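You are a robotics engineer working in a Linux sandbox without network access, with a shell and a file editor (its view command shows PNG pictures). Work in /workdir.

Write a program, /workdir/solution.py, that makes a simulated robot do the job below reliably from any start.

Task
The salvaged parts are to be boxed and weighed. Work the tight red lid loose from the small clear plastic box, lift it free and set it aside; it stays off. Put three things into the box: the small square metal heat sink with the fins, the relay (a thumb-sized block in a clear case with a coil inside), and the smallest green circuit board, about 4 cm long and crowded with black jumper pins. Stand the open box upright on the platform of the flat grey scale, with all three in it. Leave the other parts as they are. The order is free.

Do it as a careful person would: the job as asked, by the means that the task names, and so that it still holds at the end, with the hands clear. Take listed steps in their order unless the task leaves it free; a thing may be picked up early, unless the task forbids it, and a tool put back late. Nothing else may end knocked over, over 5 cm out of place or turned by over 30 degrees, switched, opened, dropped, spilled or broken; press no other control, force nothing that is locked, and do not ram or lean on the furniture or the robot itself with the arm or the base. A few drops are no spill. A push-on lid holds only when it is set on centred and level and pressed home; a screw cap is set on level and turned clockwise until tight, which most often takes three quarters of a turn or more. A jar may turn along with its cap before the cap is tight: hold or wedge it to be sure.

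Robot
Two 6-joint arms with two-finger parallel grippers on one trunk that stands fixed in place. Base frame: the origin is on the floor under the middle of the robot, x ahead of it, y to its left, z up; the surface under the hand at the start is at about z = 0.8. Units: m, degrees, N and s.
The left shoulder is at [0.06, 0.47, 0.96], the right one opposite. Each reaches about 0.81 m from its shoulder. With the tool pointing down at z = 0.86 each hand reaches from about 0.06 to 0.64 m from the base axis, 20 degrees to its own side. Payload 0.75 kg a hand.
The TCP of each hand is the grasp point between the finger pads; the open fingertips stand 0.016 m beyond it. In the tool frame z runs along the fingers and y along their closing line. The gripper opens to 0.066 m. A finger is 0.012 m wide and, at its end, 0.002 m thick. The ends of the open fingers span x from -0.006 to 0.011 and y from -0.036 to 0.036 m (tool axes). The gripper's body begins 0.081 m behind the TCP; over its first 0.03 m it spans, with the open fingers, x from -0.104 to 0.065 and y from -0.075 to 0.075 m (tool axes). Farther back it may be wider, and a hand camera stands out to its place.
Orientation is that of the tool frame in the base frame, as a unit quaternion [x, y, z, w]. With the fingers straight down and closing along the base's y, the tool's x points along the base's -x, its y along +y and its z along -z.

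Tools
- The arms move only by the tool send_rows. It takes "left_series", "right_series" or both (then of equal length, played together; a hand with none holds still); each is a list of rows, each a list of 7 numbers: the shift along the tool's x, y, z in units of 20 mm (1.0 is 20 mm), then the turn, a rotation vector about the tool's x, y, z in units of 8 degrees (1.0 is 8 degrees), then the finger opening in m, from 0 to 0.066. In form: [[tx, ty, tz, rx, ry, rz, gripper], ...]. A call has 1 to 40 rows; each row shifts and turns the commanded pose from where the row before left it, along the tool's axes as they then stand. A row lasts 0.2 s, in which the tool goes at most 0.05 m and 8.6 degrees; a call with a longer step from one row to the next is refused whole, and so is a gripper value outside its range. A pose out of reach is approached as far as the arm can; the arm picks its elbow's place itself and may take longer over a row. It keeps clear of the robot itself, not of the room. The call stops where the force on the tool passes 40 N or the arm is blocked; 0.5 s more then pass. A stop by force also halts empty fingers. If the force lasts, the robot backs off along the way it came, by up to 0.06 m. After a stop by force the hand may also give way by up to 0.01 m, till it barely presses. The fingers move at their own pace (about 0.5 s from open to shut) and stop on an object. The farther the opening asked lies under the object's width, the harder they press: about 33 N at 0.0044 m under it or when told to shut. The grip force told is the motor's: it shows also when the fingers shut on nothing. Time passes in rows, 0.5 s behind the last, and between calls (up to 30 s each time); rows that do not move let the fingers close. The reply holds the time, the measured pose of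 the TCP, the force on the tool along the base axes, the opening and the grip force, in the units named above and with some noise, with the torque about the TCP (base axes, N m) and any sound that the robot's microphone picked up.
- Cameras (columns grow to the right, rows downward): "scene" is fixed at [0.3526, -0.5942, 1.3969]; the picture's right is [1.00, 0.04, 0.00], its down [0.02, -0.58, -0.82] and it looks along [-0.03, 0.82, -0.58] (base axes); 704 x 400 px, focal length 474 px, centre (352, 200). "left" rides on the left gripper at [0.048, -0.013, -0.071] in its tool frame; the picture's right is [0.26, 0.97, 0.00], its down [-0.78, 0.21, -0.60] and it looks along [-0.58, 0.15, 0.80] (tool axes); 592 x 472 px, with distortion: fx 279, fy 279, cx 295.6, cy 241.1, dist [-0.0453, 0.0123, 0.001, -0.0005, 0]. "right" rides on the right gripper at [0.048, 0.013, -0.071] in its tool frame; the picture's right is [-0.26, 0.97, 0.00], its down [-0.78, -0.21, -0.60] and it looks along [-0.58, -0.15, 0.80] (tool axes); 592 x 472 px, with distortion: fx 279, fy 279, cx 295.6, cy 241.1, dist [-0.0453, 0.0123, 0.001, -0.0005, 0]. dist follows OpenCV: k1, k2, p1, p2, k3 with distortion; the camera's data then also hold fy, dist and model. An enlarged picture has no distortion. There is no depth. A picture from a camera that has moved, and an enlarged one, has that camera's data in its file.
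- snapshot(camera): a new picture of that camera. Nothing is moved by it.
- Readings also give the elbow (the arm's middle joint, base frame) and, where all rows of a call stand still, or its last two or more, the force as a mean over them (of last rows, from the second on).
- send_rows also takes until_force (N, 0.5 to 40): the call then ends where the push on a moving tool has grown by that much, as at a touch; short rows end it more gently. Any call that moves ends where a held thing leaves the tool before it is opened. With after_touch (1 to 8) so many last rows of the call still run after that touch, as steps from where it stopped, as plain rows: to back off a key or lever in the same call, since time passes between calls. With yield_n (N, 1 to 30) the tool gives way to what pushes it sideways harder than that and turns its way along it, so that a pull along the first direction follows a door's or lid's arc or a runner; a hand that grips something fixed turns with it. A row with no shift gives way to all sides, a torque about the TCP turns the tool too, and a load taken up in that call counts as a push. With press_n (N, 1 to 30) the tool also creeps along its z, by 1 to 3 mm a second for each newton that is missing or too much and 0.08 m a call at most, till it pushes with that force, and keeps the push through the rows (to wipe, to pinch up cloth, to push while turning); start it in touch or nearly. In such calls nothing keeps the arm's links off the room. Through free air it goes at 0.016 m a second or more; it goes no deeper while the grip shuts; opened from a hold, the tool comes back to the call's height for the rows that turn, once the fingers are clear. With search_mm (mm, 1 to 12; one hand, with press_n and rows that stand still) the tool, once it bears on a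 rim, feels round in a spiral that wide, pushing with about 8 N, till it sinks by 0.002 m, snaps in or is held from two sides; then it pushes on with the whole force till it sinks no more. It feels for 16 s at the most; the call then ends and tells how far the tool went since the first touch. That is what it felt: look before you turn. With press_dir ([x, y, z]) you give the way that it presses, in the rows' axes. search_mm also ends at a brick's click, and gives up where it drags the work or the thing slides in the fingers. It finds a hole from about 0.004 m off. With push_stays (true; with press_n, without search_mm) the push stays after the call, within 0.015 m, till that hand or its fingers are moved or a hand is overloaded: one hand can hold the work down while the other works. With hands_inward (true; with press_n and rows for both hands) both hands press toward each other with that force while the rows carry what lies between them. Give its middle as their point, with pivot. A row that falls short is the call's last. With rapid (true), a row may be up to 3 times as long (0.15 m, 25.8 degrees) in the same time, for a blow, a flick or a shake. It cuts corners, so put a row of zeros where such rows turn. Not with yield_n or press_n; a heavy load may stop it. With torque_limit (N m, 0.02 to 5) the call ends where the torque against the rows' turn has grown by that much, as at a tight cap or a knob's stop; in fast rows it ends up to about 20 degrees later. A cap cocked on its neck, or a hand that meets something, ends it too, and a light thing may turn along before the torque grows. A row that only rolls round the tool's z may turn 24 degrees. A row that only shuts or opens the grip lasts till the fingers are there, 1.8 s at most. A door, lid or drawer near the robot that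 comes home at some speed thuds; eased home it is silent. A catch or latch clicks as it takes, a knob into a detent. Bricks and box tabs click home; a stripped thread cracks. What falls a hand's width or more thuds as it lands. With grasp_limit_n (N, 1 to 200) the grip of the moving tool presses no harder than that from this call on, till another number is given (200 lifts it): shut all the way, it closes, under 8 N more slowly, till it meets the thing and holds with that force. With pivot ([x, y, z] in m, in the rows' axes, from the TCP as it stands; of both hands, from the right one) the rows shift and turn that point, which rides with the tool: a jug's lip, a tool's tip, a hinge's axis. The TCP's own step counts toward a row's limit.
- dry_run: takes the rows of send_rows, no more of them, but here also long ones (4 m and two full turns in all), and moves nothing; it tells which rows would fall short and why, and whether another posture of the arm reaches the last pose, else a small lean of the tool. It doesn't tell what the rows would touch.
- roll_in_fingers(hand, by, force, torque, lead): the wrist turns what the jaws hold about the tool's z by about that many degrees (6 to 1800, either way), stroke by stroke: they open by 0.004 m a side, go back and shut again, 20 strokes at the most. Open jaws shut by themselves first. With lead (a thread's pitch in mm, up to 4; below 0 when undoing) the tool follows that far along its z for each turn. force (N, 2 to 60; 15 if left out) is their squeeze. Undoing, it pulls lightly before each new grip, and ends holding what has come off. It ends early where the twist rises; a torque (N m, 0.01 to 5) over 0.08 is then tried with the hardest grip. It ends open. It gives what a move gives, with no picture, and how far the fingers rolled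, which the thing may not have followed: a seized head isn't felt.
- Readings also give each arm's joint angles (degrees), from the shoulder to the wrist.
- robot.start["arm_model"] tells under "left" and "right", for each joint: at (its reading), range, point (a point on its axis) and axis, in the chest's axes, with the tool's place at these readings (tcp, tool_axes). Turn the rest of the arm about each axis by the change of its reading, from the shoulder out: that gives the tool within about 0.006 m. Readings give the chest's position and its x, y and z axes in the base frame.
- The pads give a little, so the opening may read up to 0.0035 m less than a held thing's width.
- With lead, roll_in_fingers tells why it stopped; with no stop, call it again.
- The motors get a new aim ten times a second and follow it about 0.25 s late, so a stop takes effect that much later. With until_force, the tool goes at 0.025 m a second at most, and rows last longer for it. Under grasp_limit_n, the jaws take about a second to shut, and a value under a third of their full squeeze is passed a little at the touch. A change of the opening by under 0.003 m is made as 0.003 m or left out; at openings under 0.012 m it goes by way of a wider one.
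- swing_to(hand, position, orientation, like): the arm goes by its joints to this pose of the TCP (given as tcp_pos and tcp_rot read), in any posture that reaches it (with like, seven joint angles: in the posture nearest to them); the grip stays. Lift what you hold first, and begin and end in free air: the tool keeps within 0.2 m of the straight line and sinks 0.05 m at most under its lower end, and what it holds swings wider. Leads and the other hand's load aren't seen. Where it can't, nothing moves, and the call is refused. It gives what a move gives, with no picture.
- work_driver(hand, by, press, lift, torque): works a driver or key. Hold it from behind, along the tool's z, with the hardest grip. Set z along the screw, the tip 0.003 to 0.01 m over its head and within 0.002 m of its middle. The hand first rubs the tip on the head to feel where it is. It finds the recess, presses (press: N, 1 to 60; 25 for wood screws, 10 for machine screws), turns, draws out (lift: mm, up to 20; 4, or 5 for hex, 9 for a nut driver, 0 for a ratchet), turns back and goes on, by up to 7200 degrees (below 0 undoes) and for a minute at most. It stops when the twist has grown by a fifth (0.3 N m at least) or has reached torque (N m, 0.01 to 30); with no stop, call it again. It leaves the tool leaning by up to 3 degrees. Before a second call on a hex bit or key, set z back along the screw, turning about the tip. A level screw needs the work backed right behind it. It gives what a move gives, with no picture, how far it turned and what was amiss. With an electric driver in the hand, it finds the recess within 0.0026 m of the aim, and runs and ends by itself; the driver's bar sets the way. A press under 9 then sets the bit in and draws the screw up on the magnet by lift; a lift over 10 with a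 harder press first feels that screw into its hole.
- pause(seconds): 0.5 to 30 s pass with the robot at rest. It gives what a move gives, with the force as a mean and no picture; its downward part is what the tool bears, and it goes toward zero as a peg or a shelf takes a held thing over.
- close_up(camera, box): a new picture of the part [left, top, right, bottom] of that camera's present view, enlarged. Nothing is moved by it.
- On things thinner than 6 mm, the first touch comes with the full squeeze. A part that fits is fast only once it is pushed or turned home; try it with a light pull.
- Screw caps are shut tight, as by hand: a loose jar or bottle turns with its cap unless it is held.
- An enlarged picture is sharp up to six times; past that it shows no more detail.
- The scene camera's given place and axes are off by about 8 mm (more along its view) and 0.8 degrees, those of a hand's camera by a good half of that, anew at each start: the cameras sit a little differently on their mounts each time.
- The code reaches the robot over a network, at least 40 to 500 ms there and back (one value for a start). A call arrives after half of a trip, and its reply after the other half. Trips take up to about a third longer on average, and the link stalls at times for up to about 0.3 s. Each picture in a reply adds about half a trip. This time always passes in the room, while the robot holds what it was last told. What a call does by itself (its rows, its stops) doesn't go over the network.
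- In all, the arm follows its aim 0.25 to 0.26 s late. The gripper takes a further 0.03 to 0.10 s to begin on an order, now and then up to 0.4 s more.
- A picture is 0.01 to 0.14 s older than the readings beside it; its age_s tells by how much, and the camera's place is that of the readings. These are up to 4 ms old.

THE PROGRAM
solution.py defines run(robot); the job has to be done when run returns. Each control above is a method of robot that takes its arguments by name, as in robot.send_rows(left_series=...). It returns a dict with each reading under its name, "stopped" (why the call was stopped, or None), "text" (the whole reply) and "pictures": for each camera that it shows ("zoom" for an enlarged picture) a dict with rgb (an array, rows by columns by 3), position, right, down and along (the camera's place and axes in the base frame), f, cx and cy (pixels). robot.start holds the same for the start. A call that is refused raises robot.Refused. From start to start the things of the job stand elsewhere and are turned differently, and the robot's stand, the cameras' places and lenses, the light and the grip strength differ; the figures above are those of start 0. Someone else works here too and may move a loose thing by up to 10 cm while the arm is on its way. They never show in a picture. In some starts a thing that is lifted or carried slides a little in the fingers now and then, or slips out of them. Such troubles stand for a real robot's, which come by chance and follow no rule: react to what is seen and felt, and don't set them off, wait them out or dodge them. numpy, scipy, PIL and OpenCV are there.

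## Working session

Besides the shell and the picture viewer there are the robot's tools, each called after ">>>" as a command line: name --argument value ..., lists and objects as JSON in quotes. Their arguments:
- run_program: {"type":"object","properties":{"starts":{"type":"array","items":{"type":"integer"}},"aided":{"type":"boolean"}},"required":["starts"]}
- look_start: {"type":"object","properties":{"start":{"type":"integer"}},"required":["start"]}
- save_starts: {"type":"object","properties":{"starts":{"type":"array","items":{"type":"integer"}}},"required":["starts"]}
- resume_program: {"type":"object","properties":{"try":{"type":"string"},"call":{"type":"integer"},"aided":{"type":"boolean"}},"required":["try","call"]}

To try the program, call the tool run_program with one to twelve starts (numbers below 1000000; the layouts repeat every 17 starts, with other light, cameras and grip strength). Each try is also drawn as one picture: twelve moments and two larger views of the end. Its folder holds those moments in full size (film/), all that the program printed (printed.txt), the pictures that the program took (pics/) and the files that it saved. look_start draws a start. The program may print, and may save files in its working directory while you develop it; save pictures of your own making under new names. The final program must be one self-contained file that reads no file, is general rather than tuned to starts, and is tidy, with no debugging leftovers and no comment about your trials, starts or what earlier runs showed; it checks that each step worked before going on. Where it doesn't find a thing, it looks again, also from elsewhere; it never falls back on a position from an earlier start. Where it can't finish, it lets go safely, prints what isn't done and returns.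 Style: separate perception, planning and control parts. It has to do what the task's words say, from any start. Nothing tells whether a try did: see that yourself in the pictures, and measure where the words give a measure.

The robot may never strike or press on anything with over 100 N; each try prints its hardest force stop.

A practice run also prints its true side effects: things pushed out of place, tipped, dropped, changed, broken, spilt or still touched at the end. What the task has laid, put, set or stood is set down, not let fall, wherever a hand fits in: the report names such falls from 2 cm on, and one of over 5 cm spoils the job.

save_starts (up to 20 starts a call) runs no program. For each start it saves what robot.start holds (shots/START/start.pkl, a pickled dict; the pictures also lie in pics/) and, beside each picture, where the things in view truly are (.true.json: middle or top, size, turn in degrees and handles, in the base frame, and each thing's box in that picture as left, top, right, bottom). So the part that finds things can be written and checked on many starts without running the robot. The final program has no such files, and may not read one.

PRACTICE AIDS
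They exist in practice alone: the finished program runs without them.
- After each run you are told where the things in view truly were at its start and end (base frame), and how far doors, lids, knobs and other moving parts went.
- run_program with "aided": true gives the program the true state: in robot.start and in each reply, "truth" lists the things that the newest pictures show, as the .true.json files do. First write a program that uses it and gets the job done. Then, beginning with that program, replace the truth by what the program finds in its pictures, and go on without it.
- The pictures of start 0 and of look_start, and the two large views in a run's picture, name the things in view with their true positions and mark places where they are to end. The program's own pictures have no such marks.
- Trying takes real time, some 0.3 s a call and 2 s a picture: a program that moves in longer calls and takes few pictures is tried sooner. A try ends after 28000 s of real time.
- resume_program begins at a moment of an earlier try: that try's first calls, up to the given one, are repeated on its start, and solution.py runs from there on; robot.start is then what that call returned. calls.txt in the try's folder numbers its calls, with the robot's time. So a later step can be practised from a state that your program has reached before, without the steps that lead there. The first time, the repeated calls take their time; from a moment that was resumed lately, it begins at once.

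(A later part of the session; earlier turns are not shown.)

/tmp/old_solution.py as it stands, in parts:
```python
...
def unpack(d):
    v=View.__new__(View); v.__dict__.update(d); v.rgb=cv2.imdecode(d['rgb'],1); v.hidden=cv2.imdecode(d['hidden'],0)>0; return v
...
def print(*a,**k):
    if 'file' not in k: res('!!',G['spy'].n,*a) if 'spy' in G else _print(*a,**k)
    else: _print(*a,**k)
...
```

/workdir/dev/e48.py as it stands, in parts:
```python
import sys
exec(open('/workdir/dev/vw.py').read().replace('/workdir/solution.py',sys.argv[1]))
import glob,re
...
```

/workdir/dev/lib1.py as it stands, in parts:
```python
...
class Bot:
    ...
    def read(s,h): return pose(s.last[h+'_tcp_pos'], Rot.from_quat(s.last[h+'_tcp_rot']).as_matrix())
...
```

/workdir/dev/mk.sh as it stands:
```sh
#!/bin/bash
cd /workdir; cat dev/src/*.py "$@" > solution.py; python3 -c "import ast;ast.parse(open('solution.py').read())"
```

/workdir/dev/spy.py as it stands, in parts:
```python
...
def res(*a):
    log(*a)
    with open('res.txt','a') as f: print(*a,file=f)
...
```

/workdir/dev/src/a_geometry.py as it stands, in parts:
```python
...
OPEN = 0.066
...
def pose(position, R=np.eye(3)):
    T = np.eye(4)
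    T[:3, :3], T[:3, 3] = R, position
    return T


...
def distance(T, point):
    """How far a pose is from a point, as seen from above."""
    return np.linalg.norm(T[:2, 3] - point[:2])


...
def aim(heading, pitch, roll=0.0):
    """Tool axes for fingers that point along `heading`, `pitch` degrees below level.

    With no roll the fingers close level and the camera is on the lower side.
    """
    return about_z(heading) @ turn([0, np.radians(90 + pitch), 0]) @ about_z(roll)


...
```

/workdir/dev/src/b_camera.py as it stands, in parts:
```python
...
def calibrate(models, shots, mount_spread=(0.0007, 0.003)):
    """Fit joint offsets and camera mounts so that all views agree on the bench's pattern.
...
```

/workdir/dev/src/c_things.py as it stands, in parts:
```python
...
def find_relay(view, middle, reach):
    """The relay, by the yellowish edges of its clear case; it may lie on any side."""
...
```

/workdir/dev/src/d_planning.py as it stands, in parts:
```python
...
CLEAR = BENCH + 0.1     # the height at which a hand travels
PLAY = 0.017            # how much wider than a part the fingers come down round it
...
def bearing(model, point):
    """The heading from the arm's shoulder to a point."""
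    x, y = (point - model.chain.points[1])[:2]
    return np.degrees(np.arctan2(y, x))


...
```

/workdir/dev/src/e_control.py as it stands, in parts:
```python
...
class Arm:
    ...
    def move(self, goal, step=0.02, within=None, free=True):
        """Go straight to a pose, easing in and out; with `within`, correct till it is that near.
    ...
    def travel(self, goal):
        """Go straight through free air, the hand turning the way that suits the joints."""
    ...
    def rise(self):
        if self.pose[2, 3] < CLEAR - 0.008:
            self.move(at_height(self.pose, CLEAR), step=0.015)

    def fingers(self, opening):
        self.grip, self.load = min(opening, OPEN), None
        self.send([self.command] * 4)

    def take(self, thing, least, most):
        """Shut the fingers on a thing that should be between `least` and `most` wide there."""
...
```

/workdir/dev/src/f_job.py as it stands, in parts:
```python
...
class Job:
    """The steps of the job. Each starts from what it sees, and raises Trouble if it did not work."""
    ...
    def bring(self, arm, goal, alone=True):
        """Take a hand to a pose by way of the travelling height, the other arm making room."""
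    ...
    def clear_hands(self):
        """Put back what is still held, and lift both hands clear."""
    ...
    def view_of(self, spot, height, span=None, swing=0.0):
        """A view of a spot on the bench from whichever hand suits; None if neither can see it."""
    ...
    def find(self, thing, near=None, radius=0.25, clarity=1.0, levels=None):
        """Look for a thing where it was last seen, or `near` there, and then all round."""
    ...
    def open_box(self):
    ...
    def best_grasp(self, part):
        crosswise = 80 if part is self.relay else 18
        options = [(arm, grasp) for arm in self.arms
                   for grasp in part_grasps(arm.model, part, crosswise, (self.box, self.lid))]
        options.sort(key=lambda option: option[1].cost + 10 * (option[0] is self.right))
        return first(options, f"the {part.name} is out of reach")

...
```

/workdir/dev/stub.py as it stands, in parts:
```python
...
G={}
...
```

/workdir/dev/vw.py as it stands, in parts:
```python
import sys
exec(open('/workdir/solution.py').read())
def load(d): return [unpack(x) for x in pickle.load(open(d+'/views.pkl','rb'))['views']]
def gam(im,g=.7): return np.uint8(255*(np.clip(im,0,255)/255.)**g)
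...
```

>>> run_program --starts '[5100,5101,5102,5103,5104,5105,5106,5107,5108]'

```text
start 5100: the program ran to its end; ended at 277 s after 147 calls; force stops 0; side effects: none; picture: runs/045_start5100/film.png
truly, at the start (base frame, m): parts box middle [0.42, 0.13, 0.826], turned -90.0 degrees; heat sink middle [0.467, 0.363, 0.807], turned 131.0 degrees; jumper board middle [0.552, 0.258, 0.811], turned 176.0 degrees; clear relay middle [0.598, 0.142, 0.812], turned -83.0 degrees; parts scale pan top [0.398, -0.1, 0.818], turned -90.0 degrees; parts scale tare button middle [0.294, -0.155, 0.819], slid to -0.0 (shut 0.0, open 0.002); parts scale middle [0.38, -0.1, 0.809], turned -90.0 degrees; lid middle [0.42, 0.13, 0.851], turned -90.0 degrees; tin signal modulator middle [0.578, 0.007, 0.813], turned -98.0 degrees; red wire middle [0.581, -0.017, 0.803]; 20-pin memory chip marked 006 middle [0.554, 0.101, 0.805], turned -102.0 degrees; orange wire middle [0.589, -0.016, 0.805]; blue wire middle [0.59, -0.031, 0.804]; 20-pin memory chip marked 005 middle [0.564, 0.1, 0.805], turned -112.0 degrees; black wire middle [0.601, -0.022, 0.807]; black wire middle [0.602, -0.034, 0.808]
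truly, at the end (base frame, m): parts box middle [0.395, -0.101, 0.844], turned -88.0 degrees; heat sink middle [0.398, -0.101, 0.849], turned 172.0 degrees; jumper board middle [0.397, -0.085, 0.832], turned -180.0 degrees; clear relay middle [0.397, -0.128, 0.832], turned -85.0 degrees; parts scale pan top [0.398, -0.1, 0.818], turned -90.0 degrees; lid middle [0.306, 0.241, 0.818], turned -122.0 degrees; aa battery middle [0.56, -0.433, 0.807], turned 0.0 degrees; aa battery middle [0.56, -0.405, 0.807], turned 0.0 degrees; aa battery middle [0.56, -0.377, 0.807], turned 0.0 degrees; cell contact slider middle [0.55, -0.259, 0.839], slid to 0.0 (shut 0.0, open 0.007); cell tester load key middle [0.568, -0.309, 0.828], slid to -0.0 (shut 0.0, open 0.002); parts scale tare button middle [0.294, -0.155, 0.819], slid to -0.0 (shut 0.0, open 0.002); cell tester middle [0.58, -0.285, 0.821], turned -90.0 degrees; board with two cracked joints middle [0.58, -0.535, 0.805], turned -86.0 degrees; chip tester middle [0.595, 0.57, 0.828], turned -90.0 degrees; test socket lid middle [0.613, 0.606, 0.853], turned to -0.0 degrees (shut 0.0, open 105.0)
truly, parts that move: parts scale tare button slides from 0 (shut) to 2 (open) mm: -0 at the start, -0 to -0 on the way, -0 at the end; test socket lid turns from 0 (shut) to 105 (open) degrees: -0 at the start, -0 to -0 on the way, -0 at the end; cell contact slider slides from 0 (shut) to 7 (open) mm: 0 at the start, 0 to 0 on the way, 0 at the end; chip tester power switch slides from 0 (shut) to 12 (open) mm: 0 at the start, 0 to 0 on the way, 0 at the end; cell tester load key slides from 0 (shut) to 2 (open) mm: -0 at the start, -0 to -0 on the way, -0 at the end
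Done.

start 5101: the program ran to its end; ended at 339 s after 164 calls; force stops 0; side effects: none; picture: runs/045_start5101/film.png
truly, at the start (base frame, m): parts box middle [0.42, 0.03, 0.826], turned -90.0 degrees; heat sink middle [0.489, 0.22, 0.807], turned 37.0 degrees; jumper board middle [0.573, 0.151, 0.811], turned -113.0 degrees; clear relay middle [0.598, 0.042, 0.812], turned -83.0 degrees; parts scale pan top [0.398, -0.2, 0.818], turned -90.0 degrees; lid middle [0.42, 0.03, 0.851], turned -90.0 degrees; parts scale middle [0.38, -0.2, 0.809], turned -90.0 degrees; parts scale tare button middle [0.294, -0.255, 0.819], slid to -0.0 (shut 0.0, open 0.002); edge connector adapter middle [0.55, 0.051, 0.804], turned -95.0 degrees; 20-pin memory chip marked 006 middle [0.554, 0.0, 0.805], turned -102.0 degrees; 20-pin memory chip marked 005 middle [0.564, -0.001, 0.805], turned -112.0 degrees; 16-pin memory chip middle [0.578, -0.004, 0.805], turned -98.0 degrees; printer port bracket middle [0.627, 0.128, 0.813], turned -82.0 degrees; tin signal modulator middle [0.578, -0.093, 0.813], turned -98.0 degrees; slot cover middle [0.597, -0.028, 0.805], turned -59.0 degrees; red wire middle [0.581, -0.117, 0.803]
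truly, at the end (base frame, m): parts box middle [0.396, -0.204, 0.844], turned -93.0 degrees; heat sink middle [0.399, -0.202, 0.849], turned 85.0 degrees; jumper board middle [0.395, -0.186, 0.832], turned -96.0 degrees; clear relay middle [0.396, -0.232, 0.832], turned -93.0 degrees; parts scale pan top [0.398, -0.2, 0.818], turned -90.0 degrees; parts scale tare button middle [0.294, -0.255, 0.819], slid to -0.0 (shut 0.0, open 0.002); cell contact slider middle [0.55, -0.359, 0.839], slid to 0.0 (shut 0.0, open 0.007); cell tester load key middle [0.568, -0.409, 0.828], slid to -0.0 (shut 0.0, open 0.002); parts scale middle [0.38, -0.2, 0.809], turned -90.0 degrees; aa battery middle [0.56, -0.477, 0.807], turned 0.0 degrees; aa battery middle [0.56, -0.505, 0.807], turned 0.0 degrees; cell tester middle [0.58, -0.385, 0.821], turned -90.0 degrees; lid middle [0.312, 0.158, 0.818], turned -122.0 degrees; aa battery middle [0.56, -0.533, 0.807], turned 0.0 degrees; test socket lid middle [0.613, 0.506, 0.853], turned to -0.0 degrees (shut 0.0, open 105.0); chip tester middle [0.595, 0.47, 0.828], turned -90.0 degrees
truly, parts that move: parts scale tare button slides from 0 (shut) to 2 (open) mm: -0 at the start, -0 to -0 on the way, -0 at the end; test socket lid turns from 0 (shut) to 105 (open) degrees: -0 at the start, -0 to -0 on the way, -0 at the end; coil voltage dial turns from 0 (shut) to 240 (open) degrees: 0 at the start, 0 to 0 on the way, 0 at the end; cell contact slider slides from 0 (shut) to 7 (open) mm: 0 at the start, 0 to 0 on the way, 0 at the end; cell tester load key slides from 0 (shut) to 2 (open) mm: -0 at the start, -0 to -0 on the way, -0 at the end; chip tester power switch slides from 0 (shut) to 12 (open) mm: 0 at the start, 0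 to 0 on the way, 0 at the end; chip tester test key slides from 0 (shut) to 2 (open) mm: -0 at the start, -0 to -0 on the way, -0 at the end
Done.

start 5102: the program ran to its end; ended at 316 s after 153 calls; force stops 0; side effects: none; picture: runs/045_start5102/film.png
truly, at the start (base frame, m): parts box middle [0.42, 0.08, 0.826], turned -90.0 degrees; heat sink middle [0.431, 0.198, 0.807], turned 117.0 degrees; jumper board middle [0.553, 0.2, 0.811], turned -88.0 degrees; clear relay middle [0.598, 0.092, 0.812], turned -83.0 degrees; parts scale pan top [0.398, -0.15, 0.818], turned -90.0 degrees; parts scale middle [0.38, -0.15, 0.809], turned -90.0 degrees; lid middle [0.42, 0.08, 0.851], turned -90.0 degrees; parts scale tare button middle [0.294, -0.205, 0.819], slid to -0.0 (shut 0.0, open 0.002); tin signal modulator middle [0.578, -0.043, 0.813], turned -98.0 degrees; red wire middle [0.581, -0.067, 0.803]; 20-pin memory chip marked 006 middle [0.554, 0.05, 0.805], turned -102.0 degrees; orange wire middle [0.589, -0.066, 0.805]; 20-pin memory chip marked 005 middle [0.564, 0.049, 0.805], turned -112.0 degrees; blue wire middle [0.59, -0.081, 0.804]; black wire middle [0.601, -0.072, 0.807]; black wire middle [0.602, -0.084, 0.808]
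truly, at the end (base frame, m): parts box middle [0.398, -0.151, 0.844], turned -92.0 degrees; heat sink middle [0.4, -0.15, 0.849], turned -178.0 degrees; jumper board middle [0.394, -0.135, 0.832], turned 2.0 degrees; clear relay middle [0.399, -0.176, 0.832], turned -91.0 degrees; parts scale pan top [0.398, -0.15, 0.818], turned -90.0 degrees; parts scale tare button middle [0.294, -0.205, 0.819], slid to -0.0 (shut 0.0, open 0.002); lid middle [0.313, 0.198, 0.818], turned -122.0 degrees; cell contact slider middle [0.55, -0.309, 0.839], slid to 0.0 (shut 0.0, open 0.007); cell tester load key middle [0.568, -0.359, 0.828], slid to -0.0 (shut 0.0, open 0.002); aa battery middle [0.56, -0.427, 0.807], turned 0.0 degrees; aa battery middle [0.56, -0.455, 0.807], turned 0.0 degrees; aa battery middle [0.56, -0.483, 0.807], turned 0.0 degrees; cell tester middle [0.58, -0.335, 0.821], turned -90.0 degrees; parts scale middle [0.38, -0.15, 0.809], turned -90.0 degrees; chip tester middle [0.595, 0.52, 0.828], turned -90.0 degrees; test socket lid middle [0.613, 0.556, 0.853], turned to -0.0 degrees (shut 0.0, open 105.0)
truly, parts that move: parts scale tare button slides from 0 (shut) to 2 (open) mm: -0 at the start, -0 to -0 on the way, -0 at the end; test socket lid turns from 0 (shut) to 105 (open) degrees: -0 at the start, -0 to -0 on the way, -0 at the end; cell contact slider slides from 0 (shut) to 7 (open) mm: 0 at the start, 0 to 0 on the way, 0 at the end; chip tester power switch slides from 0 (shut) to 12 (open) mm: 0 at the start, 0 to 0 on the way, 0 at the end; chip tester test key slides from 0 (shut) to 2 (open) mm: -0 at the start, -0 to -0 on the way, -0 at the end; cell tester load key slides from 0 (shut) to 2 (open) mm: -0 at the start, -0 to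 -0 on the way, -0 at the end
Done.

start 5103: the program ran to its end; ended at 310 s after 160 calls; force stops 0; side effects: none; picture: runs/045_start5103/film.png
truly, at the start (base frame, m): parts box middle [0.42, 0.08, 0.826], turned -90.0 degrees; heat sink middle [0.351, 0.24, 0.807], turned 150.0 degrees; jumper board middle [0.546, 0.208, 0.811], turned 58.0 degrees; clear relay middle [0.598, 0.092, 0.812], turned -83.0 degrees; parts scale pan top [0.398, -0.15, 0.818], turned -90.0 degrees; parts scale middle [0.38, -0.15, 0.809], turned -90.0 degrees; parts scale tare button middle [0.294, -0.205, 0.819], slid to -0.0 (shut 0.0, open 0.002); lid middle [0.42, 0.08, 0.851], turned -90.0 degrees; tin signal modulator middle [0.578, -0.043, 0.813], turned -98.0 degrees; red wire middle [0.581, -0.067, 0.803]; orange wire middle [0.589, -0.066, 0.805]; blue wire middle [0.59, -0.081, 0.804]; black wire middle [0.602, -0.084, 0.808]; black wire middle [0.601, -0.072, 0.807]; 20-pin memory chip marked 006 middle [0.554, 0.051, 0.805], turned -102.0 degrees; 20-pin memory chip marked 005 middle [0.564, 0.05, 0.805], turned -112.0 degrees
truly, at the end (base frame, m): parts box middle [0.396, -0.148, 0.844], turned -91.0 degrees; heat sink middle [0.397, -0.147, 0.849], turned -180.0 degrees; jumper board middle [0.394, -0.128, 0.832], turned 179.0 degrees; clear relay middle [0.396, -0.175, 0.832], turned -93.0 degrees; parts scale pan top [0.398, -0.15, 0.818], turned -90.0 degrees; lid middle [0.428, 0.336, 0.818], turned -92.0 degrees; parts scale tare button middle [0.294, -0.205, 0.819], slid to -0.0 (shut 0.0, open 0.002); chip tester power switch middle [0.567, 0.494, 0.845], slid to 0.0 (shut 0.0, open 0.012); cell contact slider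 middle [0.55, -0.309, 0.839], slid to 0.0 (shut 0.0, open 0.007); cell tester load key middle [0.568, -0.359, 0.828], slid to -0.0 (shut 0.0, open 0.002); aa battery middle [0.56, -0.427, 0.807], turned 0.0 degrees; aa battery middle [0.56, -0.455, 0.807], turned 0.0 degrees; aa battery middle [0.56, -0.483, 0.807], turned 0.0 degrees; chip tester test key middle [0.568, 0.562, 0.84], slid to -0.0 (shut 0.0, open 0.002); cell tester middle [0.58, -0.335, 0.821], turned -90.0 degrees; parts scale middle [0.38, -0.15, 0.809], turned -90.0 degrees
truly, parts that move: parts scale tare button slides from 0 (shut) to 2 (open) mm: -0 at the start, -0 to -0 on the way, -0 at the end; chip tester power switch slides from 0 (shut) to 12 (open) mm: 0 at the start, 0 to 0 on the way, 0 at the end; chip tester test key slides from 0 (shut) to 2 (open) mm: -0 at the start, -0 to -0 on the way, -0 at the end; test socket lid turns from 0 (shut) to 105 (open) degrees: -0 at the start, -0 to -0 on the way, -0 at the end; cell contact slider slides from 0 (shut) to 7 (open) mm: 0 at the start, 0 to 0 on the way, 0 at the end; cell tester load key slides from 0 (shut) to 2 (open) mm: -0 at the start, -0 to -0 on the way, -0 at the end
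Setback: the circuit board seems to have been moved.
Done.

start 5104: the program ran to its end; ended at 306 s after 154 calls; force stops 0; side effects: none; picture: runs/045_start5104/film.png
truly, at the start (base frame, m): parts box middle [0.42, 0.08, 0.826], turned -90.0 degrees; heat sink middle [0.374, 0.247, 0.807], turned -154.0 degrees; jumper board middle [0.571, 0.187, 0.811], turned -93.0 degrees; clear relay middle [0.598, 0.092, 0.812], turned -83.0 degrees; parts scale pan top [0.398, -0.15, 0.818], turned -90.0 degrees; parts scale tare button middle [0.294, -0.205, 0.819], slid to -0.0 (shut 0.0, open 0.002); parts scale middle [0.38, -0.15, 0.809], turned -90.0 degrees; lid middle [0.42, 0.08, 0.851], turned -90.0 degrees; tin signal modulator middle [0.578, -0.043, 0.813], turned -98.0 degrees; red wire middle [0.581, -0.067, 0.803]; orange wire middle [0.589, -0.066, 0.805]; 20-pin memory chip marked 006 middle [0.554, 0.05, 0.805], turned -102.0 degrees; blue wire middle [0.59, -0.081, 0.804]; cell contact slider middle [0.55, -0.309, 0.839], slid to 0.0 (shut 0.0, open 0.007); 20-pin memory chip marked 005 middle [0.564, 0.049, 0.805], turned -112.0 degrees; black wire middle [0.601, -0.072, 0.807]
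truly, at the end (base frame, m): parts box middle [0.397, -0.152, 0.844], turned -89.0 degrees; heat sink middle [0.398, -0.147, 0.849], turned -83.0 degrees; jumper board middle [0.392, -0.132, 0.832], turned 4.0 degrees; clear relay middle [0.398, -0.175, 0.832], turned -87.0 degrees; parts scale pan top [0.398, -0.15, 0.818], turned -90.0 degrees; lid middle [0.298, 0.329, 0.818], turned -119.0 degrees; chip tester power switch middle [0.567, 0.494, 0.845], slid to 0.0 (shut 0.0, open 0.012); cell contact slider middle [0.55, -0.309, 0.839], slid to 0.0 (shut 0.0, open 0.007); parts scale tare button middle [0.294, -0.205, 0.819], slid to -0.0 (shut 0.0, open 0.002); cell tester load key middle [0.568, -0.359, 0.828], slid to -0.0 (shut 0.0, open 0.002); aa battery middle [0.56, -0.427, 0.807], turned 0.0 degrees; aa battery middle [0.56, -0.455, 0.807], turned 0.0 degrees; aa battery middle [0.56, -0.483, 0.807], turned 0.0 degrees; chip tester test key middle [0.568, 0.562, 0.84], slid to -0.0 (shut 0.0, open 0.002); cell tester middle [0.58, -0.335, 0.821], turned -90.0 degrees; chip tester middle [0.595, 0.52, 0.828], turned -90.0 degrees
truly, parts that move: parts scale tare button slides from 0 (shut) to 2 (open) mm: -0 at the start, -0 to -0 on the way, -0 at the end; cell contact slider slides from 0 (shut) to 7 (open) mm: 0 at the start, 0 to 0 on the way, 0 at the end; chip tester power switch slides from 0 (shut) to 12 (open) mm: 0 at the start, 0 to 0 on the way, 0 at the end; chip tester test key slides from 0 (shut) to 2 (open) mm: -0 at the start, -0 to -0 on the way, -0 at the end; cell tester load key slides from 0 (shut) to 2 (open) mm: -0 at the start, -0 to -0 on the way, -0 at the end; test socket lid turns from 0 (shut) to 105 (open) degrees: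 -0 at the start, -0 to -0 on the way, -0 at the end
Done.

start 5105: the program ran to its end; ended at 334 s after 162 calls; force stops 0; side effects: none; picture: runs/045_start5105/film.png
truly, at the start (base frame, m): parts box middle [0.47, 0.08, 0.826], turned -90.0 degrees; heat sink middle [0.403, 0.288, 0.807], turned -16.0 degrees; jumper board middle [0.583, 0.205, 0.811], turned -70.0 degrees; clear relay middle [0.648, 0.092, 0.812], turned -83.0 degrees; parts scale pan top [0.448, -0.15, 0.818], turned -90.0 degrees; lid middle [0.47, 0.08, 0.851], turned -90.0 degrees; parts scale tare button middle [0.344, -0.205, 0.819], slid to -0.0 (shut 0.0, open 0.002); parts scale middle [0.43, -0.15, 0.809], turned -90.0 degrees; edge connector adapter middle [0.6, 0.102, 0.804], turned -95.0 degrees; chip tester power switch middle [0.617, 0.494, 0.845], slid to 0.0 (shut 0.0, open 0.012); printer port bracket middle [0.677, 0.178, 0.813], turned -82.0 degrees; 20-pin memory chip marked 006 middle [0.604, 0.051, 0.805], turned -102.0 degrees; 20-pin memory chip marked 005 middle [0.614, 0.05, 0.805], turned -112.0 degrees; 16-pin memory chip middle [0.628, 0.046, 0.805], turned -98.0 degrees; ribbon cable middle [0.719, 0.164, 0.818], its own corners [[0.683, 0.199, 0.807], [0.69, 0.166, 0.806], [0.792, 0.112, 0.804], [0.804, 0.144, 0.805]], 73% lying open; chip tester middle [0.645, 0.52, 0.828], turned -90.0 degrees
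truly, at the end (base frame, m): parts box middle [0.445, -0.15, 0.844], turned -89.0 degrees; heat sink middle [0.447, -0.153, 0.849], turned 2.0 degrees; jumper board middle [0.439, -0.13, 0.832], turned 1.0 degrees; clear relay middle [0.446, -0.177, 0.832], turned -93.0 degrees; parts scale pan top [0.448, -0.15, 0.818], turned -90.0 degrees; lid middle [0.473, 0.396, 0.818], turned -92.0 degrees; parts scale tare button middle [0.344, -0.205, 0.819], slid to -0.0 (shut 0.0, open 0.002); cell contact slider middle [0.6, -0.309, 0.839], slid to 0.0 (shut 0.0, open 0.007); chip tester power switch middle [0.617, 0.494, 0.845], slid to 0.0 (shut 0.0, open 0.012); cell tester load key middle [0.618, -0.359, 0.828], slid to -0.0 (shut 0.0, open 0.002); parts scale middle [0.43, -0.15, 0.809], turned -90.0 degrees; aa battery middle [0.61, -0.427, 0.807], turned 0.0 degrees; aa battery middle [0.61, -0.455, 0.807], turned 0.0 degrees; aa battery middle [0.61, -0.483, 0.807], turned 0.0 degrees; cell tester middle [0.63, -0.335, 0.821], turned -90.0 degrees; chip tester middle [0.645, 0.52, 0.828], turned -90.0 degrees
truly, parts that move: parts scale tare button slides from 0 (shut) to 2 (open) mm: -0 at the start, -0 to -0 on the way, -0 at the end; chip tester power switch slides from 0 (shut) to 12 (open) mm: 0 at the start, 0 to 0 on the way, 0 at the end; cell contact slider slides from 0 (shut) to 7 (open) mm: 0 at the start, 0 to 0 on the way, 0 at the end; cell tester load key slides from 0 (shut) to 2 (open) mm: -0 at the start, -0 to -0 on the way, -0 at the end; test socket lid turns from 0 (shut) to 105 (open) degrees: -0 at the start, -0 to -0 on the way, -0 at the end
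Setback: the circuit board seems to have been moved.
Done.

start 5106: the program ran to its end; ended at 286 s after 148 calls; force stops 0; side effects: none; picture: runs/045_start5106/film.png
truly, at the start (base frame, m): parts box middle [0.42, 0.13, 0.826], turned -90.0 degrees; heat sink middle [0.476, 0.286, 0.807], turned -134.0 degrees; jumper board middle [0.554, 0.245, 0.811], turned 166.0 degrees; clear relay middle [0.598, 0.142, 0.812], turned -83.0 degrees; parts scale pan top [0.398, -0.1, 0.818], turned -90.0 degrees; parts scale middle [0.38, -0.1, 0.809], turned -90.0 degrees; parts scale tare button middle [0.294, -0.155, 0.819], slid to -0.0 (shut 0.0, open 0.002); lid middle [0.42, 0.13, 0.851], turned -90.0 degrees; tin signal modulator middle [0.578, 0.007, 0.813], turned -98.0 degrees; cell contact slider middle [0.55, -0.259, 0.839], slid to 0.0 (shut 0.0, open 0.007); red wire middle [0.581, -0.017, 0.803]; blue wire middle [0.59, -0.031, 0.804]; orange wire middle [0.589, -0.016, 0.805]; black wire middle [0.602, -0.034, 0.808]; black wire middle [0.601, -0.022, 0.807]; 20-pin memory chip marked 006 middle [0.554, 0.1, 0.805], turned -102.0 degrees
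truly, at the end (base frame, m): parts box middle [0.395, -0.1, 0.844], turned -110.0 degrees; heat sink middle [0.396, -0.097, 0.849], turned -107.0 degrees; jumper board middle [0.399, -0.082, 0.832], turned 166.0 degrees; clear relay middle [0.384, -0.121, 0.832], turned -109.0 degrees; parts scale pan top [0.398, -0.1, 0.818], turned -90.0 degrees; lid middle [0.311, 0.245, 0.818], turned -123.0 degrees; aa battery middle [0.56, -0.405, 0.807], turned 0.0 degrees; aa battery middle [0.56, -0.433, 0.807], turned 0.0 degrees; aa battery middle [0.56, -0.377, 0.807], turned 0.0 degrees; cell contact slider middle [0.55, -0.259, 0.839], slid to 0.0 (shut 0.0, open 0.007); cell tester load key middle [0.568, -0.309, 0.828], slid to -0.0 (shut 0.0, open 0.002); parts scale tare button middle [0.294, -0.155, 0.819], slid to -0.0 (shut 0.0, open 0.002); cell tester middle [0.58, -0.285, 0.821], turned -90.0 degrees; board with two cracked joints middle [0.58, -0.535, 0.805], turned -86.0 degrees; chip tester middle [0.595, 0.57, 0.828], turned -90.0 degrees; test socket lid middle [0.613, 0.606, 0.853], turned to -0.0 degrees (shut 0.0, open 105.0)
truly, parts that move: parts scale tare button slides from 0 (shut) to 2 (open) mm: -0 at the start, -0 to -0 on the way, -0 at the end; cell contact slider slides from 0 (shut) to 7 (open) mm: 0 at the start, 0 to 0 on the way, 0 at the end; test socket lid turns from 0 (shut) to 105 (open) degrees: -0 at the start, -0 to -0 on the way, -0 at the end; cell tester load key slides from 0 (shut) to 2 (open) mm: -0 at the start, -0 to -0 on the way, -0 at the end; chip tester power switch slides from 0 (shut) to 12 (open) mm: 0 at the start, 0 to 0 on the way, 0 at the end; chip tester test key slides from 0 (shut) to 2 (open) mm: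 -0 at the start, -0 to -0 on the way, -0 at the end
Done.

start 5107: the program ran to its end; ended at 932 s after 397 calls; force stops 0; side effects: none; picture: runs/045_start5107/film.png
truly, at the start (base frame, m): parts box middle [0.47, 0.08, 0.826], turned -90.0 degrees; heat sink middle [0.487, 0.32, 0.807], turned -131.0 degrees; jumper board middle [0.595, 0.212, 0.811], turned -119.0 degrees; clear relay middle [0.648, 0.092, 0.812], turned -83.0 degrees; parts scale pan top [0.448, -0.15, 0.818], turned -90.0 degrees; lid middle [0.47, 0.08, 0.851], turned -90.0 degrees; parts scale middle [0.43, -0.15, 0.809], turned -90.0 degrees; parts scale tare button middle [0.344, -0.205, 0.819], slid to -0.0 (shut 0.0, open 0.002); 20-pin memory chip marked 006 middle [0.604, 0.051, 0.805], turned -102.0 degrees; tin signal modulator middle [0.628, -0.043, 0.813], turned -98.0 degrees; 20-pin memory chip marked 005 middle [0.614, 0.05, 0.805], turned -112.0 degrees; red wire middle [0.631, -0.067, 0.803]; orange wire middle [0.639, -0.066, 0.805]; blue wire middle [0.64, -0.081, 0.804]; 16-pin memory chip middle [0.628, 0.046, 0.805], turned -98.0 degrees; edge connector adapter middle [0.6, 0.102, 0.804], turned -95.0 degrees
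truly, at the end (base frame, m): parts box middle [0.447, -0.152, 0.844], turned -94.0 degrees; heat sink middle [0.445, -0.171, 0.829], turned -92.0 degrees; jumper board middle [0.447, -0.13, 0.832], turned -92.0 degrees; clear relay middle [0.583, 0.106, 0.814], turned -83.0 degrees; parts scale pan top [0.448, -0.15, 0.818], turned -90.0 degrees; parts scale tare button middle [0.344, -0.205, 0.819], slid to -0.0 (shut 0.0, open 0.002); lid middle [0.358, 0.218, 0.818], turned -109.0 degrees; cell contact slider middle [0.6, -0.309, 0.839], slid to 0.0 (shut 0.0, open 0.007); cell tester load key middle [0.618, -0.359, 0.828], slid to -0.0 (shut 0.0, open 0.002); parts scale middle [0.43, -0.15, 0.809], turned -90.0 degrees; aa battery middle [0.61, -0.427, 0.807], turned 0.0 degrees; aa battery middle [0.61, -0.455, 0.807], turned 0.0 degrees; aa battery middle [0.61, -0.483, 0.807], turned 0.0 degrees; cell tester middle [0.63, -0.335, 0.821], turned -90.0 degrees; chip tester middle [0.645, 0.52, 0.828], turned -90.0 degrees; board with two cracked joints middle [0.63, -0.585, 0.805], turned -86.0 degrees
truly, parts that move: parts scale tare button slides from 0 (shut) to 2 (open) mm: -0 at the start, -0 to -0 on the way, -0 at the end; cell contact slider slides from 0 (shut) to 7 (open) mm: 0 at the start, 0 to 0 on the way, 0 at the end; chip tester power switch slides from 0 (shut) to 12 (open) mm: 0 at the start, 0 to 0 on the way, 0 at the end; chip tester test key slides from 0 (shut) to 2 (open) mm: -0 at the start, -0 to -0 on the way, -0 at the end; test socket lid turns from 0 (shut) to 105 (open) degrees: -0 at the start, -0 to -0 on the way, -0 at the end; cell tester load key slides from 0 (shut) to 2 (open) mm: -0 at the start, -0 to -0 on the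 way, -0 at the end; sprung cell contact slides from 0 (shut) to 4 (open) mm: -0 at the start, -0 to -0 on the way, -0 at the end; eraser drawer slides from 0 (shut) to 100 (open) mm: 0 at the start, 0 to 0 on the way, 0 at the end
Setback: the relay slipped out of the fingers.
Setback: the relay is not to be seen.
Setback: the relay is not to be seen.
Setback: the relay is not to be seen.
Setback: the relay is not to be seen.
Setback: the relay is not to be seen.
Not done: the relay is not in the box.

start 5108: the program ran to its end; ended at 338 s after 154 calls; force stops 0; side effects: none; picture: runs/045_start5108/film.png
truly, at the start (base frame, m): parts box middle [0.42, 0.03, 0.826], turned -90.0 degrees; heat sink middle [0.335, 0.219, 0.807], turned -47.0 degrees; jumper board middle [0.542, 0.16, 0.811], turned 102.0 degrees; clear relay middle [0.598, 0.042, 0.812], turned -83.0 degrees; parts scale pan top [0.398, -0.2, 0.818], turned -90.0 degrees; lid middle [0.42, 0.03, 0.851], turned -90.0 degrees; parts scale middle [0.38, -0.2, 0.809], turned -90.0 degrees; parts scale tare button middle [0.294, -0.255, 0.819], slid to -0.0 (shut 0.0, open 0.002); tin signal modulator middle [0.578, -0.093, 0.813], turned -98.0 degrees; 20-pin memory chip marked 006 middle [0.554, 0.0, 0.805], turned -102.0 degrees; red wire middle [0.581, -0.117, 0.803]; orange wire middle [0.589, -0.116, 0.805]; 20-pin memory chip marked 005 middle [0.564, -0.001, 0.805], turned -112.0 degrees; blue wire middle [0.59, -0.131, 0.804]; edge connector adapter middle [0.55, 0.051, 0.804], turned -95.0 degrees; black wire middle [0.601, -0.122, 0.807]
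truly, at the end (base frame, m): parts box middle [0.397, -0.2, 0.844], turned -95.0 degrees; heat sink middle [0.398, -0.199, 0.849], turned -2.0 degrees; jumper board middle [0.395, -0.183, 0.832], turned 176.0 degrees; clear relay middle [0.394, -0.226, 0.832], turned -94.0 degrees; parts scale pan top [0.398, -0.2, 0.818], turned -90.0 degrees; parts scale tare button middle [0.294, -0.255, 0.819], slid to -0.0 (shut 0.0, open 0.002); lid middle [0.429, 0.282, 0.818], turned -76.0 degrees; cell contact slider middle [0.55, -0.359, 0.839], slid to 0.0 (shut 0.0, open 0.007); parts scale middle [0.38, -0.2, 0.809], turned -90.0 degrees; cell tester load key middle [0.568, -0.409, 0.828], slid to -0.0 (shut 0.0, open 0.002); aa battery middle [0.56, -0.477, 0.807], turned 0.0 degrees; cell tester middle [0.58, -0.385, 0.821], turned -90.0 degrees; aa battery middle [0.56, -0.505, 0.807], turned 0.0 degrees; aa battery middle [0.56, -0.533, 0.807], turned 0.0 degrees; board with two cracked joints middle [0.58, -0.635, 0.805], turned -86.0 degrees
truly, parts that move: parts scale tare button slides from 0 (shut) to 2 (open) mm: -0 at the start, -0 to -0 on the way, -0 at the end; cell contact slider slides from 0 (shut) to 7 (open) mm: 0 at the start, 0 to 0 on the way, 0 at the end; cell tester load key slides from 0 (shut) to 2 (open) mm: -0 at the start, -0 to -0 on the way, -0 at the end; chip tester power switch slides from 0 (shut) to 12 (open) mm: 0 at the start, 0 to 0 on the way, 0 at the end; chip tester test key slides from 0 (shut) to 2 (open) mm: -0 at the start, -0 to -0 on the way, -0 at the end; test socket lid turns from 0 (shut) to 105 (open) degrees: -0 at the start, -0 to -0 on the way, -0 at the end
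Done.
```

```bash
cd /workdir && ls runs/045_start5107 runs/045_start5107/pics | head -60 | tr '\n' ' '; sed -n 78,104p runs/045_start5107/calls.txt | cut -c1-170
```

```text
runs/045_start5107: calls.txt film film.png pics printed.txt solution.py  runs/045_start5107/pics: 000_left.json 000_left.png 000_right.json 000_right.png 000_scene.json 000_scene.png 002_left.json 002_left.png 005_right.json 005_right.png 009_scene.json 009_scene.png 011_left.json 011_left.png 014_left.json 014_left.png 017_left.json 017_left.png 019_left.json 019_left.png 022_left.json 022_left.png 024_left.json 024_left.png 027_left.json 027_left.png 029_left.json 029_left.png 032_left.json 032_left.png 034_left.json 034_left.png 039_right.json 039_right.png 041_right.json 041_right.png 044_right.json 044_right.png 046_right.json 046_right.png 049_right.json 049_right.png 051_right.json 051_right.png 053_right.json 053_right.png 056_right.json 056_right.png 060_left.json 060_left.png 063_left.json 78 157.4 s send_rows
79 162.6 s send_rows
80 162.6 s snapshot
81 166.4 s send_rows
82 166.5 s close_up
83 168.5 s send_rows
84 168.6 s close_up
85 173.4 s send_rows
86 173.5 s close_up
87 176.5 s send_rows
88 178.0 s send_rows
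89 178.1 s close_up
90 180.8 s send_rows
91 182.3 s send_rows
92 183.9 s send_rows
93 186.4 s send_rows
94 188.2 s send_rows
95 189.6 s send_rows
96 191.9 s send_rows
97 192.0 s close_up
98 197.7 s send_rows
99 197.7 s close_up
100 202.9 s send_rows
101 203.0 s close_up
102 207.2 s send_rows
103 207.2 s close_up
104 212.2 s send_rows
```

```bash
cd /workdir && python3 - <<'EOF'
import cv2,glob,numpy as np
d='runs/045_start5107/pics/'
ims=[]
for n in ('086','089','097','099','101','103'):
    f=glob.glob(d+n+'_*.png')[0]; im=cv2.imread(f); im=np.uint8(255*(im/255.)**.8); im=cv2.resize(im,(592,472)); cv2.putText(im,n,(4,18),0,.6,(0,255,255),2); ims.append(im)
cv2.imwrite('/tmp/a.png',np.vstack([np.hstack(ims[:3]),np.hstack(ims[3:])]))
EOF
```

```text
Traceback (most recent call last):
  File "<stdin>", line 5, in <module>
IndexError: list index out of range
```

View /tmp/a.png

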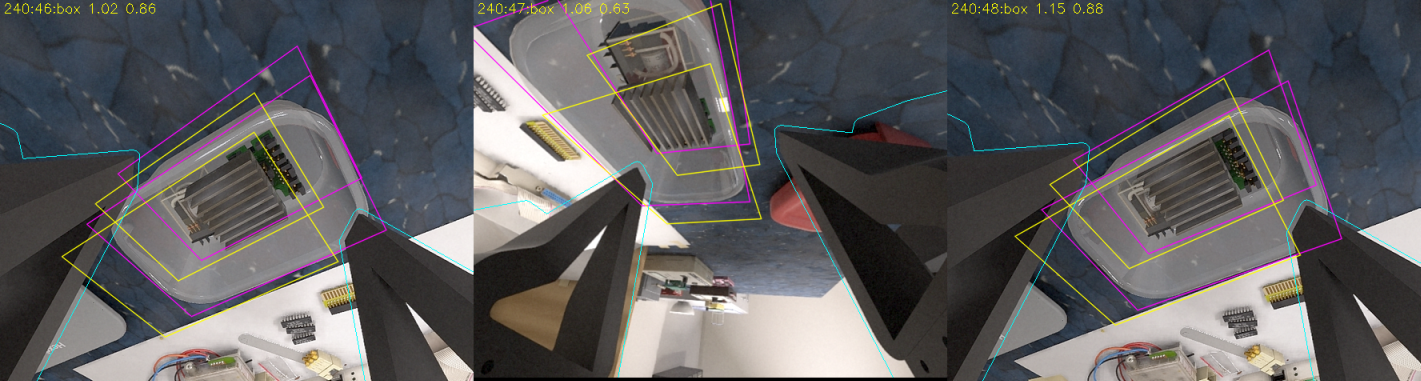

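```bash
cd /workdir && ls runs/045_start5107/pics | grep png | sed -n '24,44p' | tr '\n' ' '; python3 - <<'EOF'
import cv2,glob,numpy as np
fs=[f for f in sorted(glob.glob('runs/045_start5107/pics/*.png')) if int(f.split('/')[-1][:3])>=85][:6]
ims=[]
for f in fs:
    im=cv2.imread(f); im=np.uint8(255*(im/255.)**.8); im=cv2.resize(im,(592,472)); cv2.putText(im,f.split('/')[-1],(4,18),0,.6,(0,255,255),2); ims.append(im)
cv2.imwrite('/tmp/a.png',np.vstack([np.hstack(ims[:3]),np.hstack(ims[3:])]))
EOF
```

```text
056_right.png 060_left.png 063_left.png 069_right.png 085_left.png 088_left.png 102_left.png 105_zoom.png 107_zoom.png 109_zoom.png 113_zoom.png 122_zoom.png 125_zoom.png 127_zoom.png 129_zoom.png 132_zoom.png 134_zoom.png 136_zoom.png 139_zoom.png 143_zoom.png 146_zoom.png 
```

View /tmp/a.png

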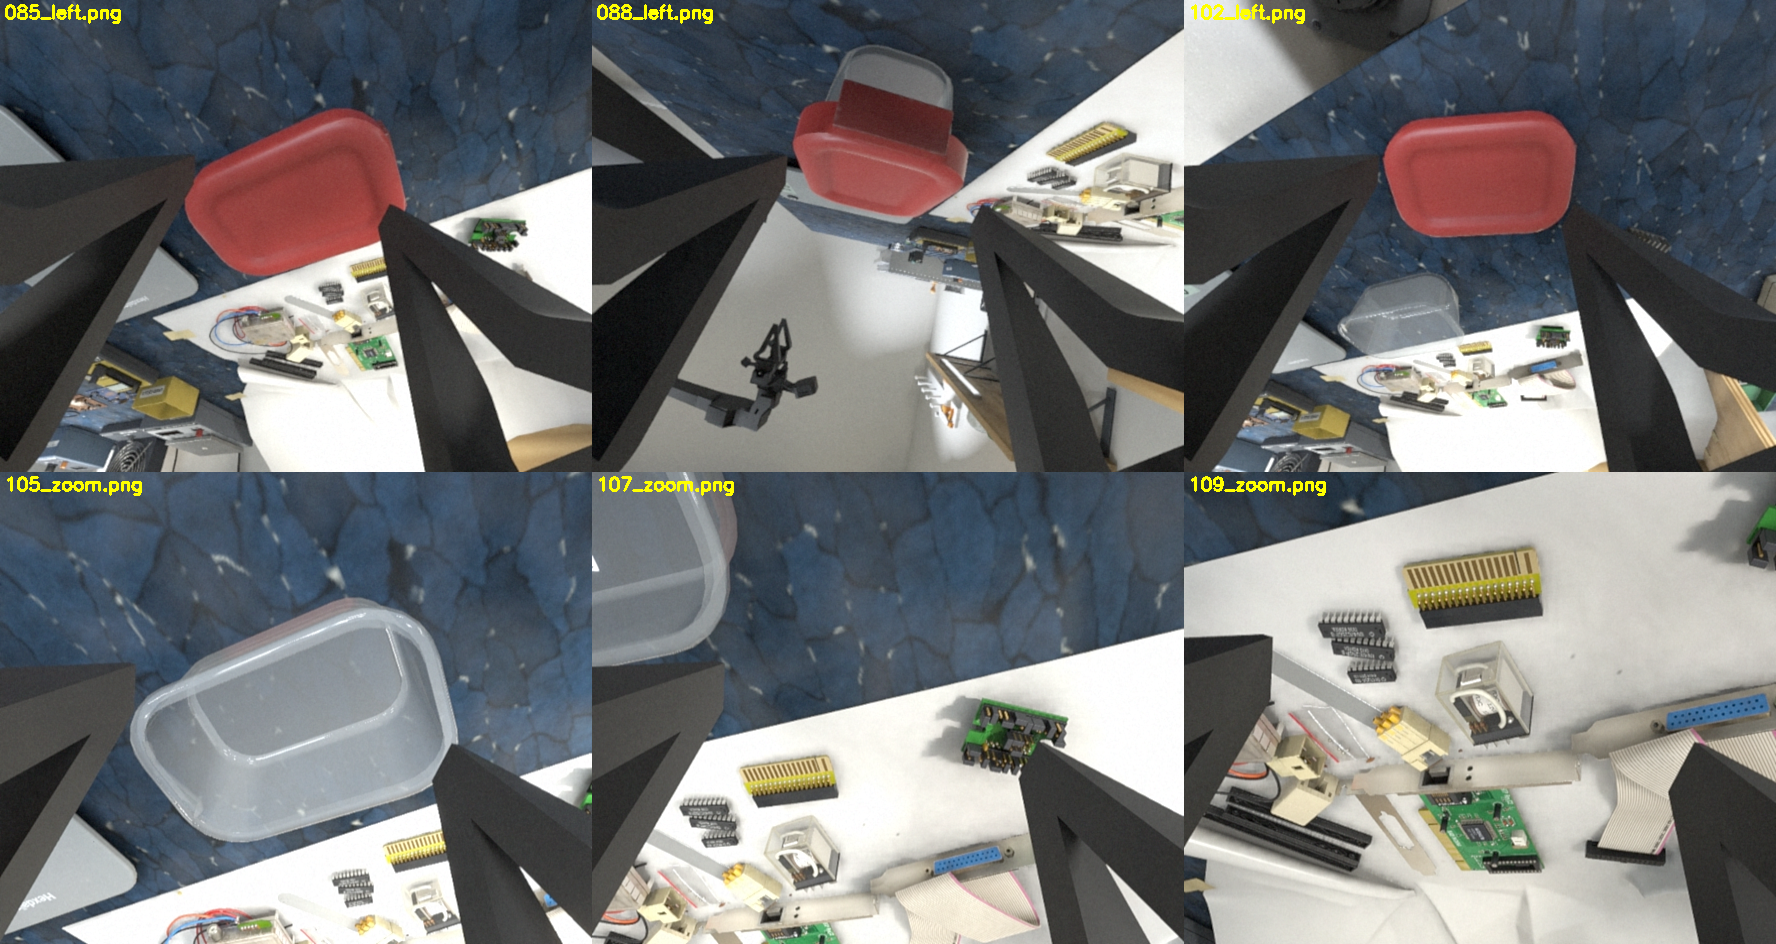

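```bash
cd /workdir && python3 - <<'EOF'
import cv2,glob,numpy as np
fs=[f for f in sorted(glob.glob('runs/045_start5107/pics/*.png')) if int(f.split('/')[-1][:3])>=113][:4]
ims=[]
for f in fs:
    im=cv2.imread(f); im=np.uint8(255*(im/255.)**.9); im=cv2.resize(im,(592,472)); cv2.putText(im,f.split('/')[-1],(4,18),0,.6,(0,255,255),2); ims.append(im)
cv2.imwrite('/tmp/a.png',np.vstack([np.hstack(ims[:2]),np.hstack(ims[2:])]))
EOF
```

```text
(no output)
```

View /tmp/a.png

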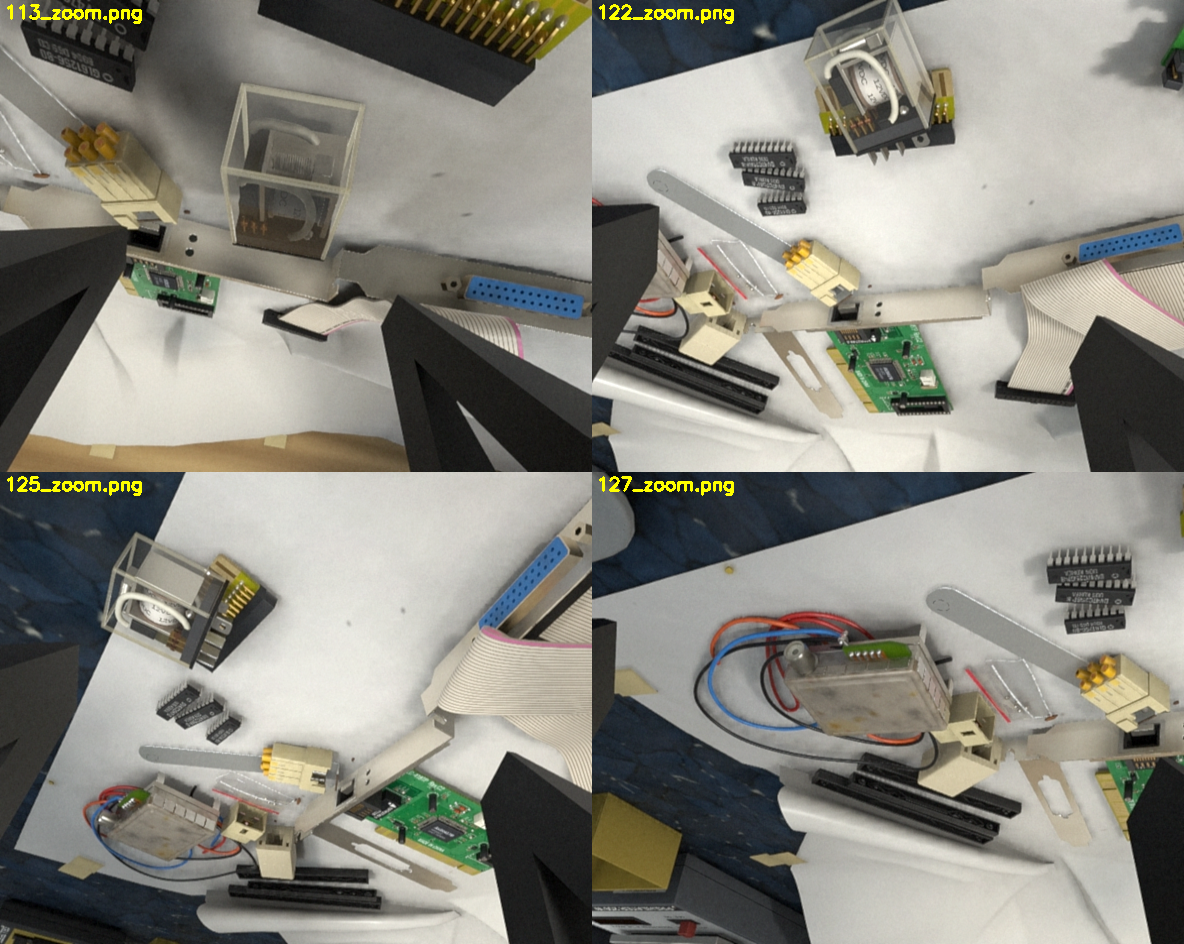

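```bash
cd /workdir && cat dev/inject.py dev/mkinj.sh
```

```text
# fault injection: layout (heat sink place) -> (thing, leg, share)
INJ=exec_table=TABLE
_f2=Arm.follow; _take=Arm.take
def _take2(s,thing,*a):
    _take(s,thing,*a); G['from']=s.pose[:3,3].copy()
Arm.take=_take2
def _inj_follow(s,path,free=True):
    if 'inj' not in G:
        t=[t for t in G['spy'].start['truth'] if t['name']=='heat sink']
        G['inj']=INJ.get(int(round(t[0]['centre'][0]*1000))) if t else None; res('INJ',G['inj'])
    j=G['inj']
    if j and s.load and s.load.thing.name==j[0]:
        flat=np.linalg.norm((path[-1][:3,3]-s.pose[:3,3])[:2])>0.04
        if flat==(j[1]=='carry'):
            d=[np.linalg.norm(p[:3,3]-s.pose[:3,3]) for p in path]; k=min(len(path),1+int(np.searchsorted(d,j[2]*d[-1]-1e-9)))
            G['inj']=None; _f2(s,path[:k],False); load=s.load; res('INJECT',G['spy'].n,j)
            s.fingers(s.width+0.014); s.fingers(0.0); s.load=load
            if j[0]=='box': 
                s.load=None; s.fingers(0.02); s.rise(); s.fingers(0.0); s.load=load
            s.check_load()
            if k==len(path): return None
            path=path[k:]
    return _f2(s,path,free)
Arm.follow=_inj_follow
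#!/bin/bash
cd /workdir; sed "s/INJ=exec_table=TABLE/INJ=$1/" dev/inject.py > /tmp/inject.py; dev/mk.sh dev/spy.py dev/stub.py /tmp/inject.py
```

```bash
cd /workdir && python3 - <<'EOF'
exec(open('/workdir/dev/vw.py').read().replace('/workdir/solution.py','/tmp/old_solution.py'))
for r,i in(('runs/042_start237',27),('runs/042_start237',23),('runs/042_start239',27)):
    v=unpack(pickle.load(open(r+'/views.pkl','rb'))['views'][i]); print(v.T['clear relay'])
EOF
grep -h "rl\[" runs/04[12]*/log.txt | grep -o "rl\[[^]]*\]" | awk '{print $3,$5}' | sort | uniq -c | sort -rn | head -20 | tr '\n' ';'
```

```text
{'name': 'clear relay', 'centre': [0.594, 0.063, 0.815], 'size': [0.026, 0.04, 0.021], 'yaw': -116.0, 'tilt': 90, 'foot_top_z': [0.802, 0.828]}
{'name': 'clear relay', 'centre': [0.598, 0.092, 0.812], 'size': [0.026, 0.04, 0.021], 'yaw': -83.0, 'tilt': 0, 'foot_top_z': [0.802, 0.823]}
{'name': 'clear relay', 'centre': [0.597, 0.044, 0.812], 'size': [0.026, 0.04, 0.021], 'yaw': -83.0, 'tilt': 0, 'foot_top_z': [0.802, 0.823]}
     56 814 t0];     14 812 t0];     12 832 t0];     12 815 t0];      8 817 t90];      5 815 t1];      4 885 t30];      4 833 t2];      4 817 t2];      3 886 t0];      3 884 t0];      3 860 t2];      3 826 t63];      2 894 t3];      2 891 t0];      2 890 t0];      2 889 t0];      2 886 t30];      2 886 t25];      2 885 t33];
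```

```bash
cd /workdir && cat > dev/drops.py <<'EOF'

def _work(job):
    spy=G['spy']; rng=np.random.default_rng(int(spy.start['right_tcp_pos'][0]*1e4+spy.start['left_wrist_force'][0]*10+100))
    job.calibrate(); job.open_box(); part=job.relay; box=job.box.pose[:3,3]
    job.find(part,box+[.17,0,0],.3); home=part.pose[:3,3].copy()
    for k in range(9):
        try:
            arm,grasp=job.best_grasp(part); arm.grip=OPEN; job.bring(arm,grasp.start); arm.fingers(grasp.width+PLAY)
            arm.move(grasp.pose,step=.008,within=.0025,free=False); arm.take(part,.01,.05); arm.rise()
            at=home+(box-home)*rng.uniform(.05,.5)+[0,rng.uniform(-.015,.015),0]
            arm.travel(pose(np.r_[at[:2],CLEAR],aim(bearing(arm.model,at)+rng.uniform(-20,20),rng.uniform(62,72))))
            arm.fingers(arm.width+.012)
        except (Trouble,spy.Refused) as e:
            res('FAIL',e); job.clear_hands()
        job.view_of(at,part.height,part.span)
        c=np.array(spy.T['clear relay']['centre'])+spy.off
        if distance(job.box.pose,c)<.06: break
        G['stage']='drop%d'%k; S=[]
        for swing in(0,40,-30):
            v=job.view_of(c+np.r_[rng.uniform(-.012,.012,2),0],part.height,part.span,swing)
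            if v is not None: S+=list(find_relay(v,np.r_[c[:2],.802],.006))
        G['stage']=''
        S=[s for s in S if distance(s.pose,c)<.009]
        res('DROP',k,spy.T['clear relay'],'%.2f'%max([s.clarity for s in S],default=0))
        if not S: break
        s=max(S,key=lambda s:s.clarity); part.pose,part.size=s.pose,s.size
    return []
Job.work=_work
EOF
dev/mk.sh dev/spy.py dev/stub.py dev/drops.py
```

```text
(no output)
```

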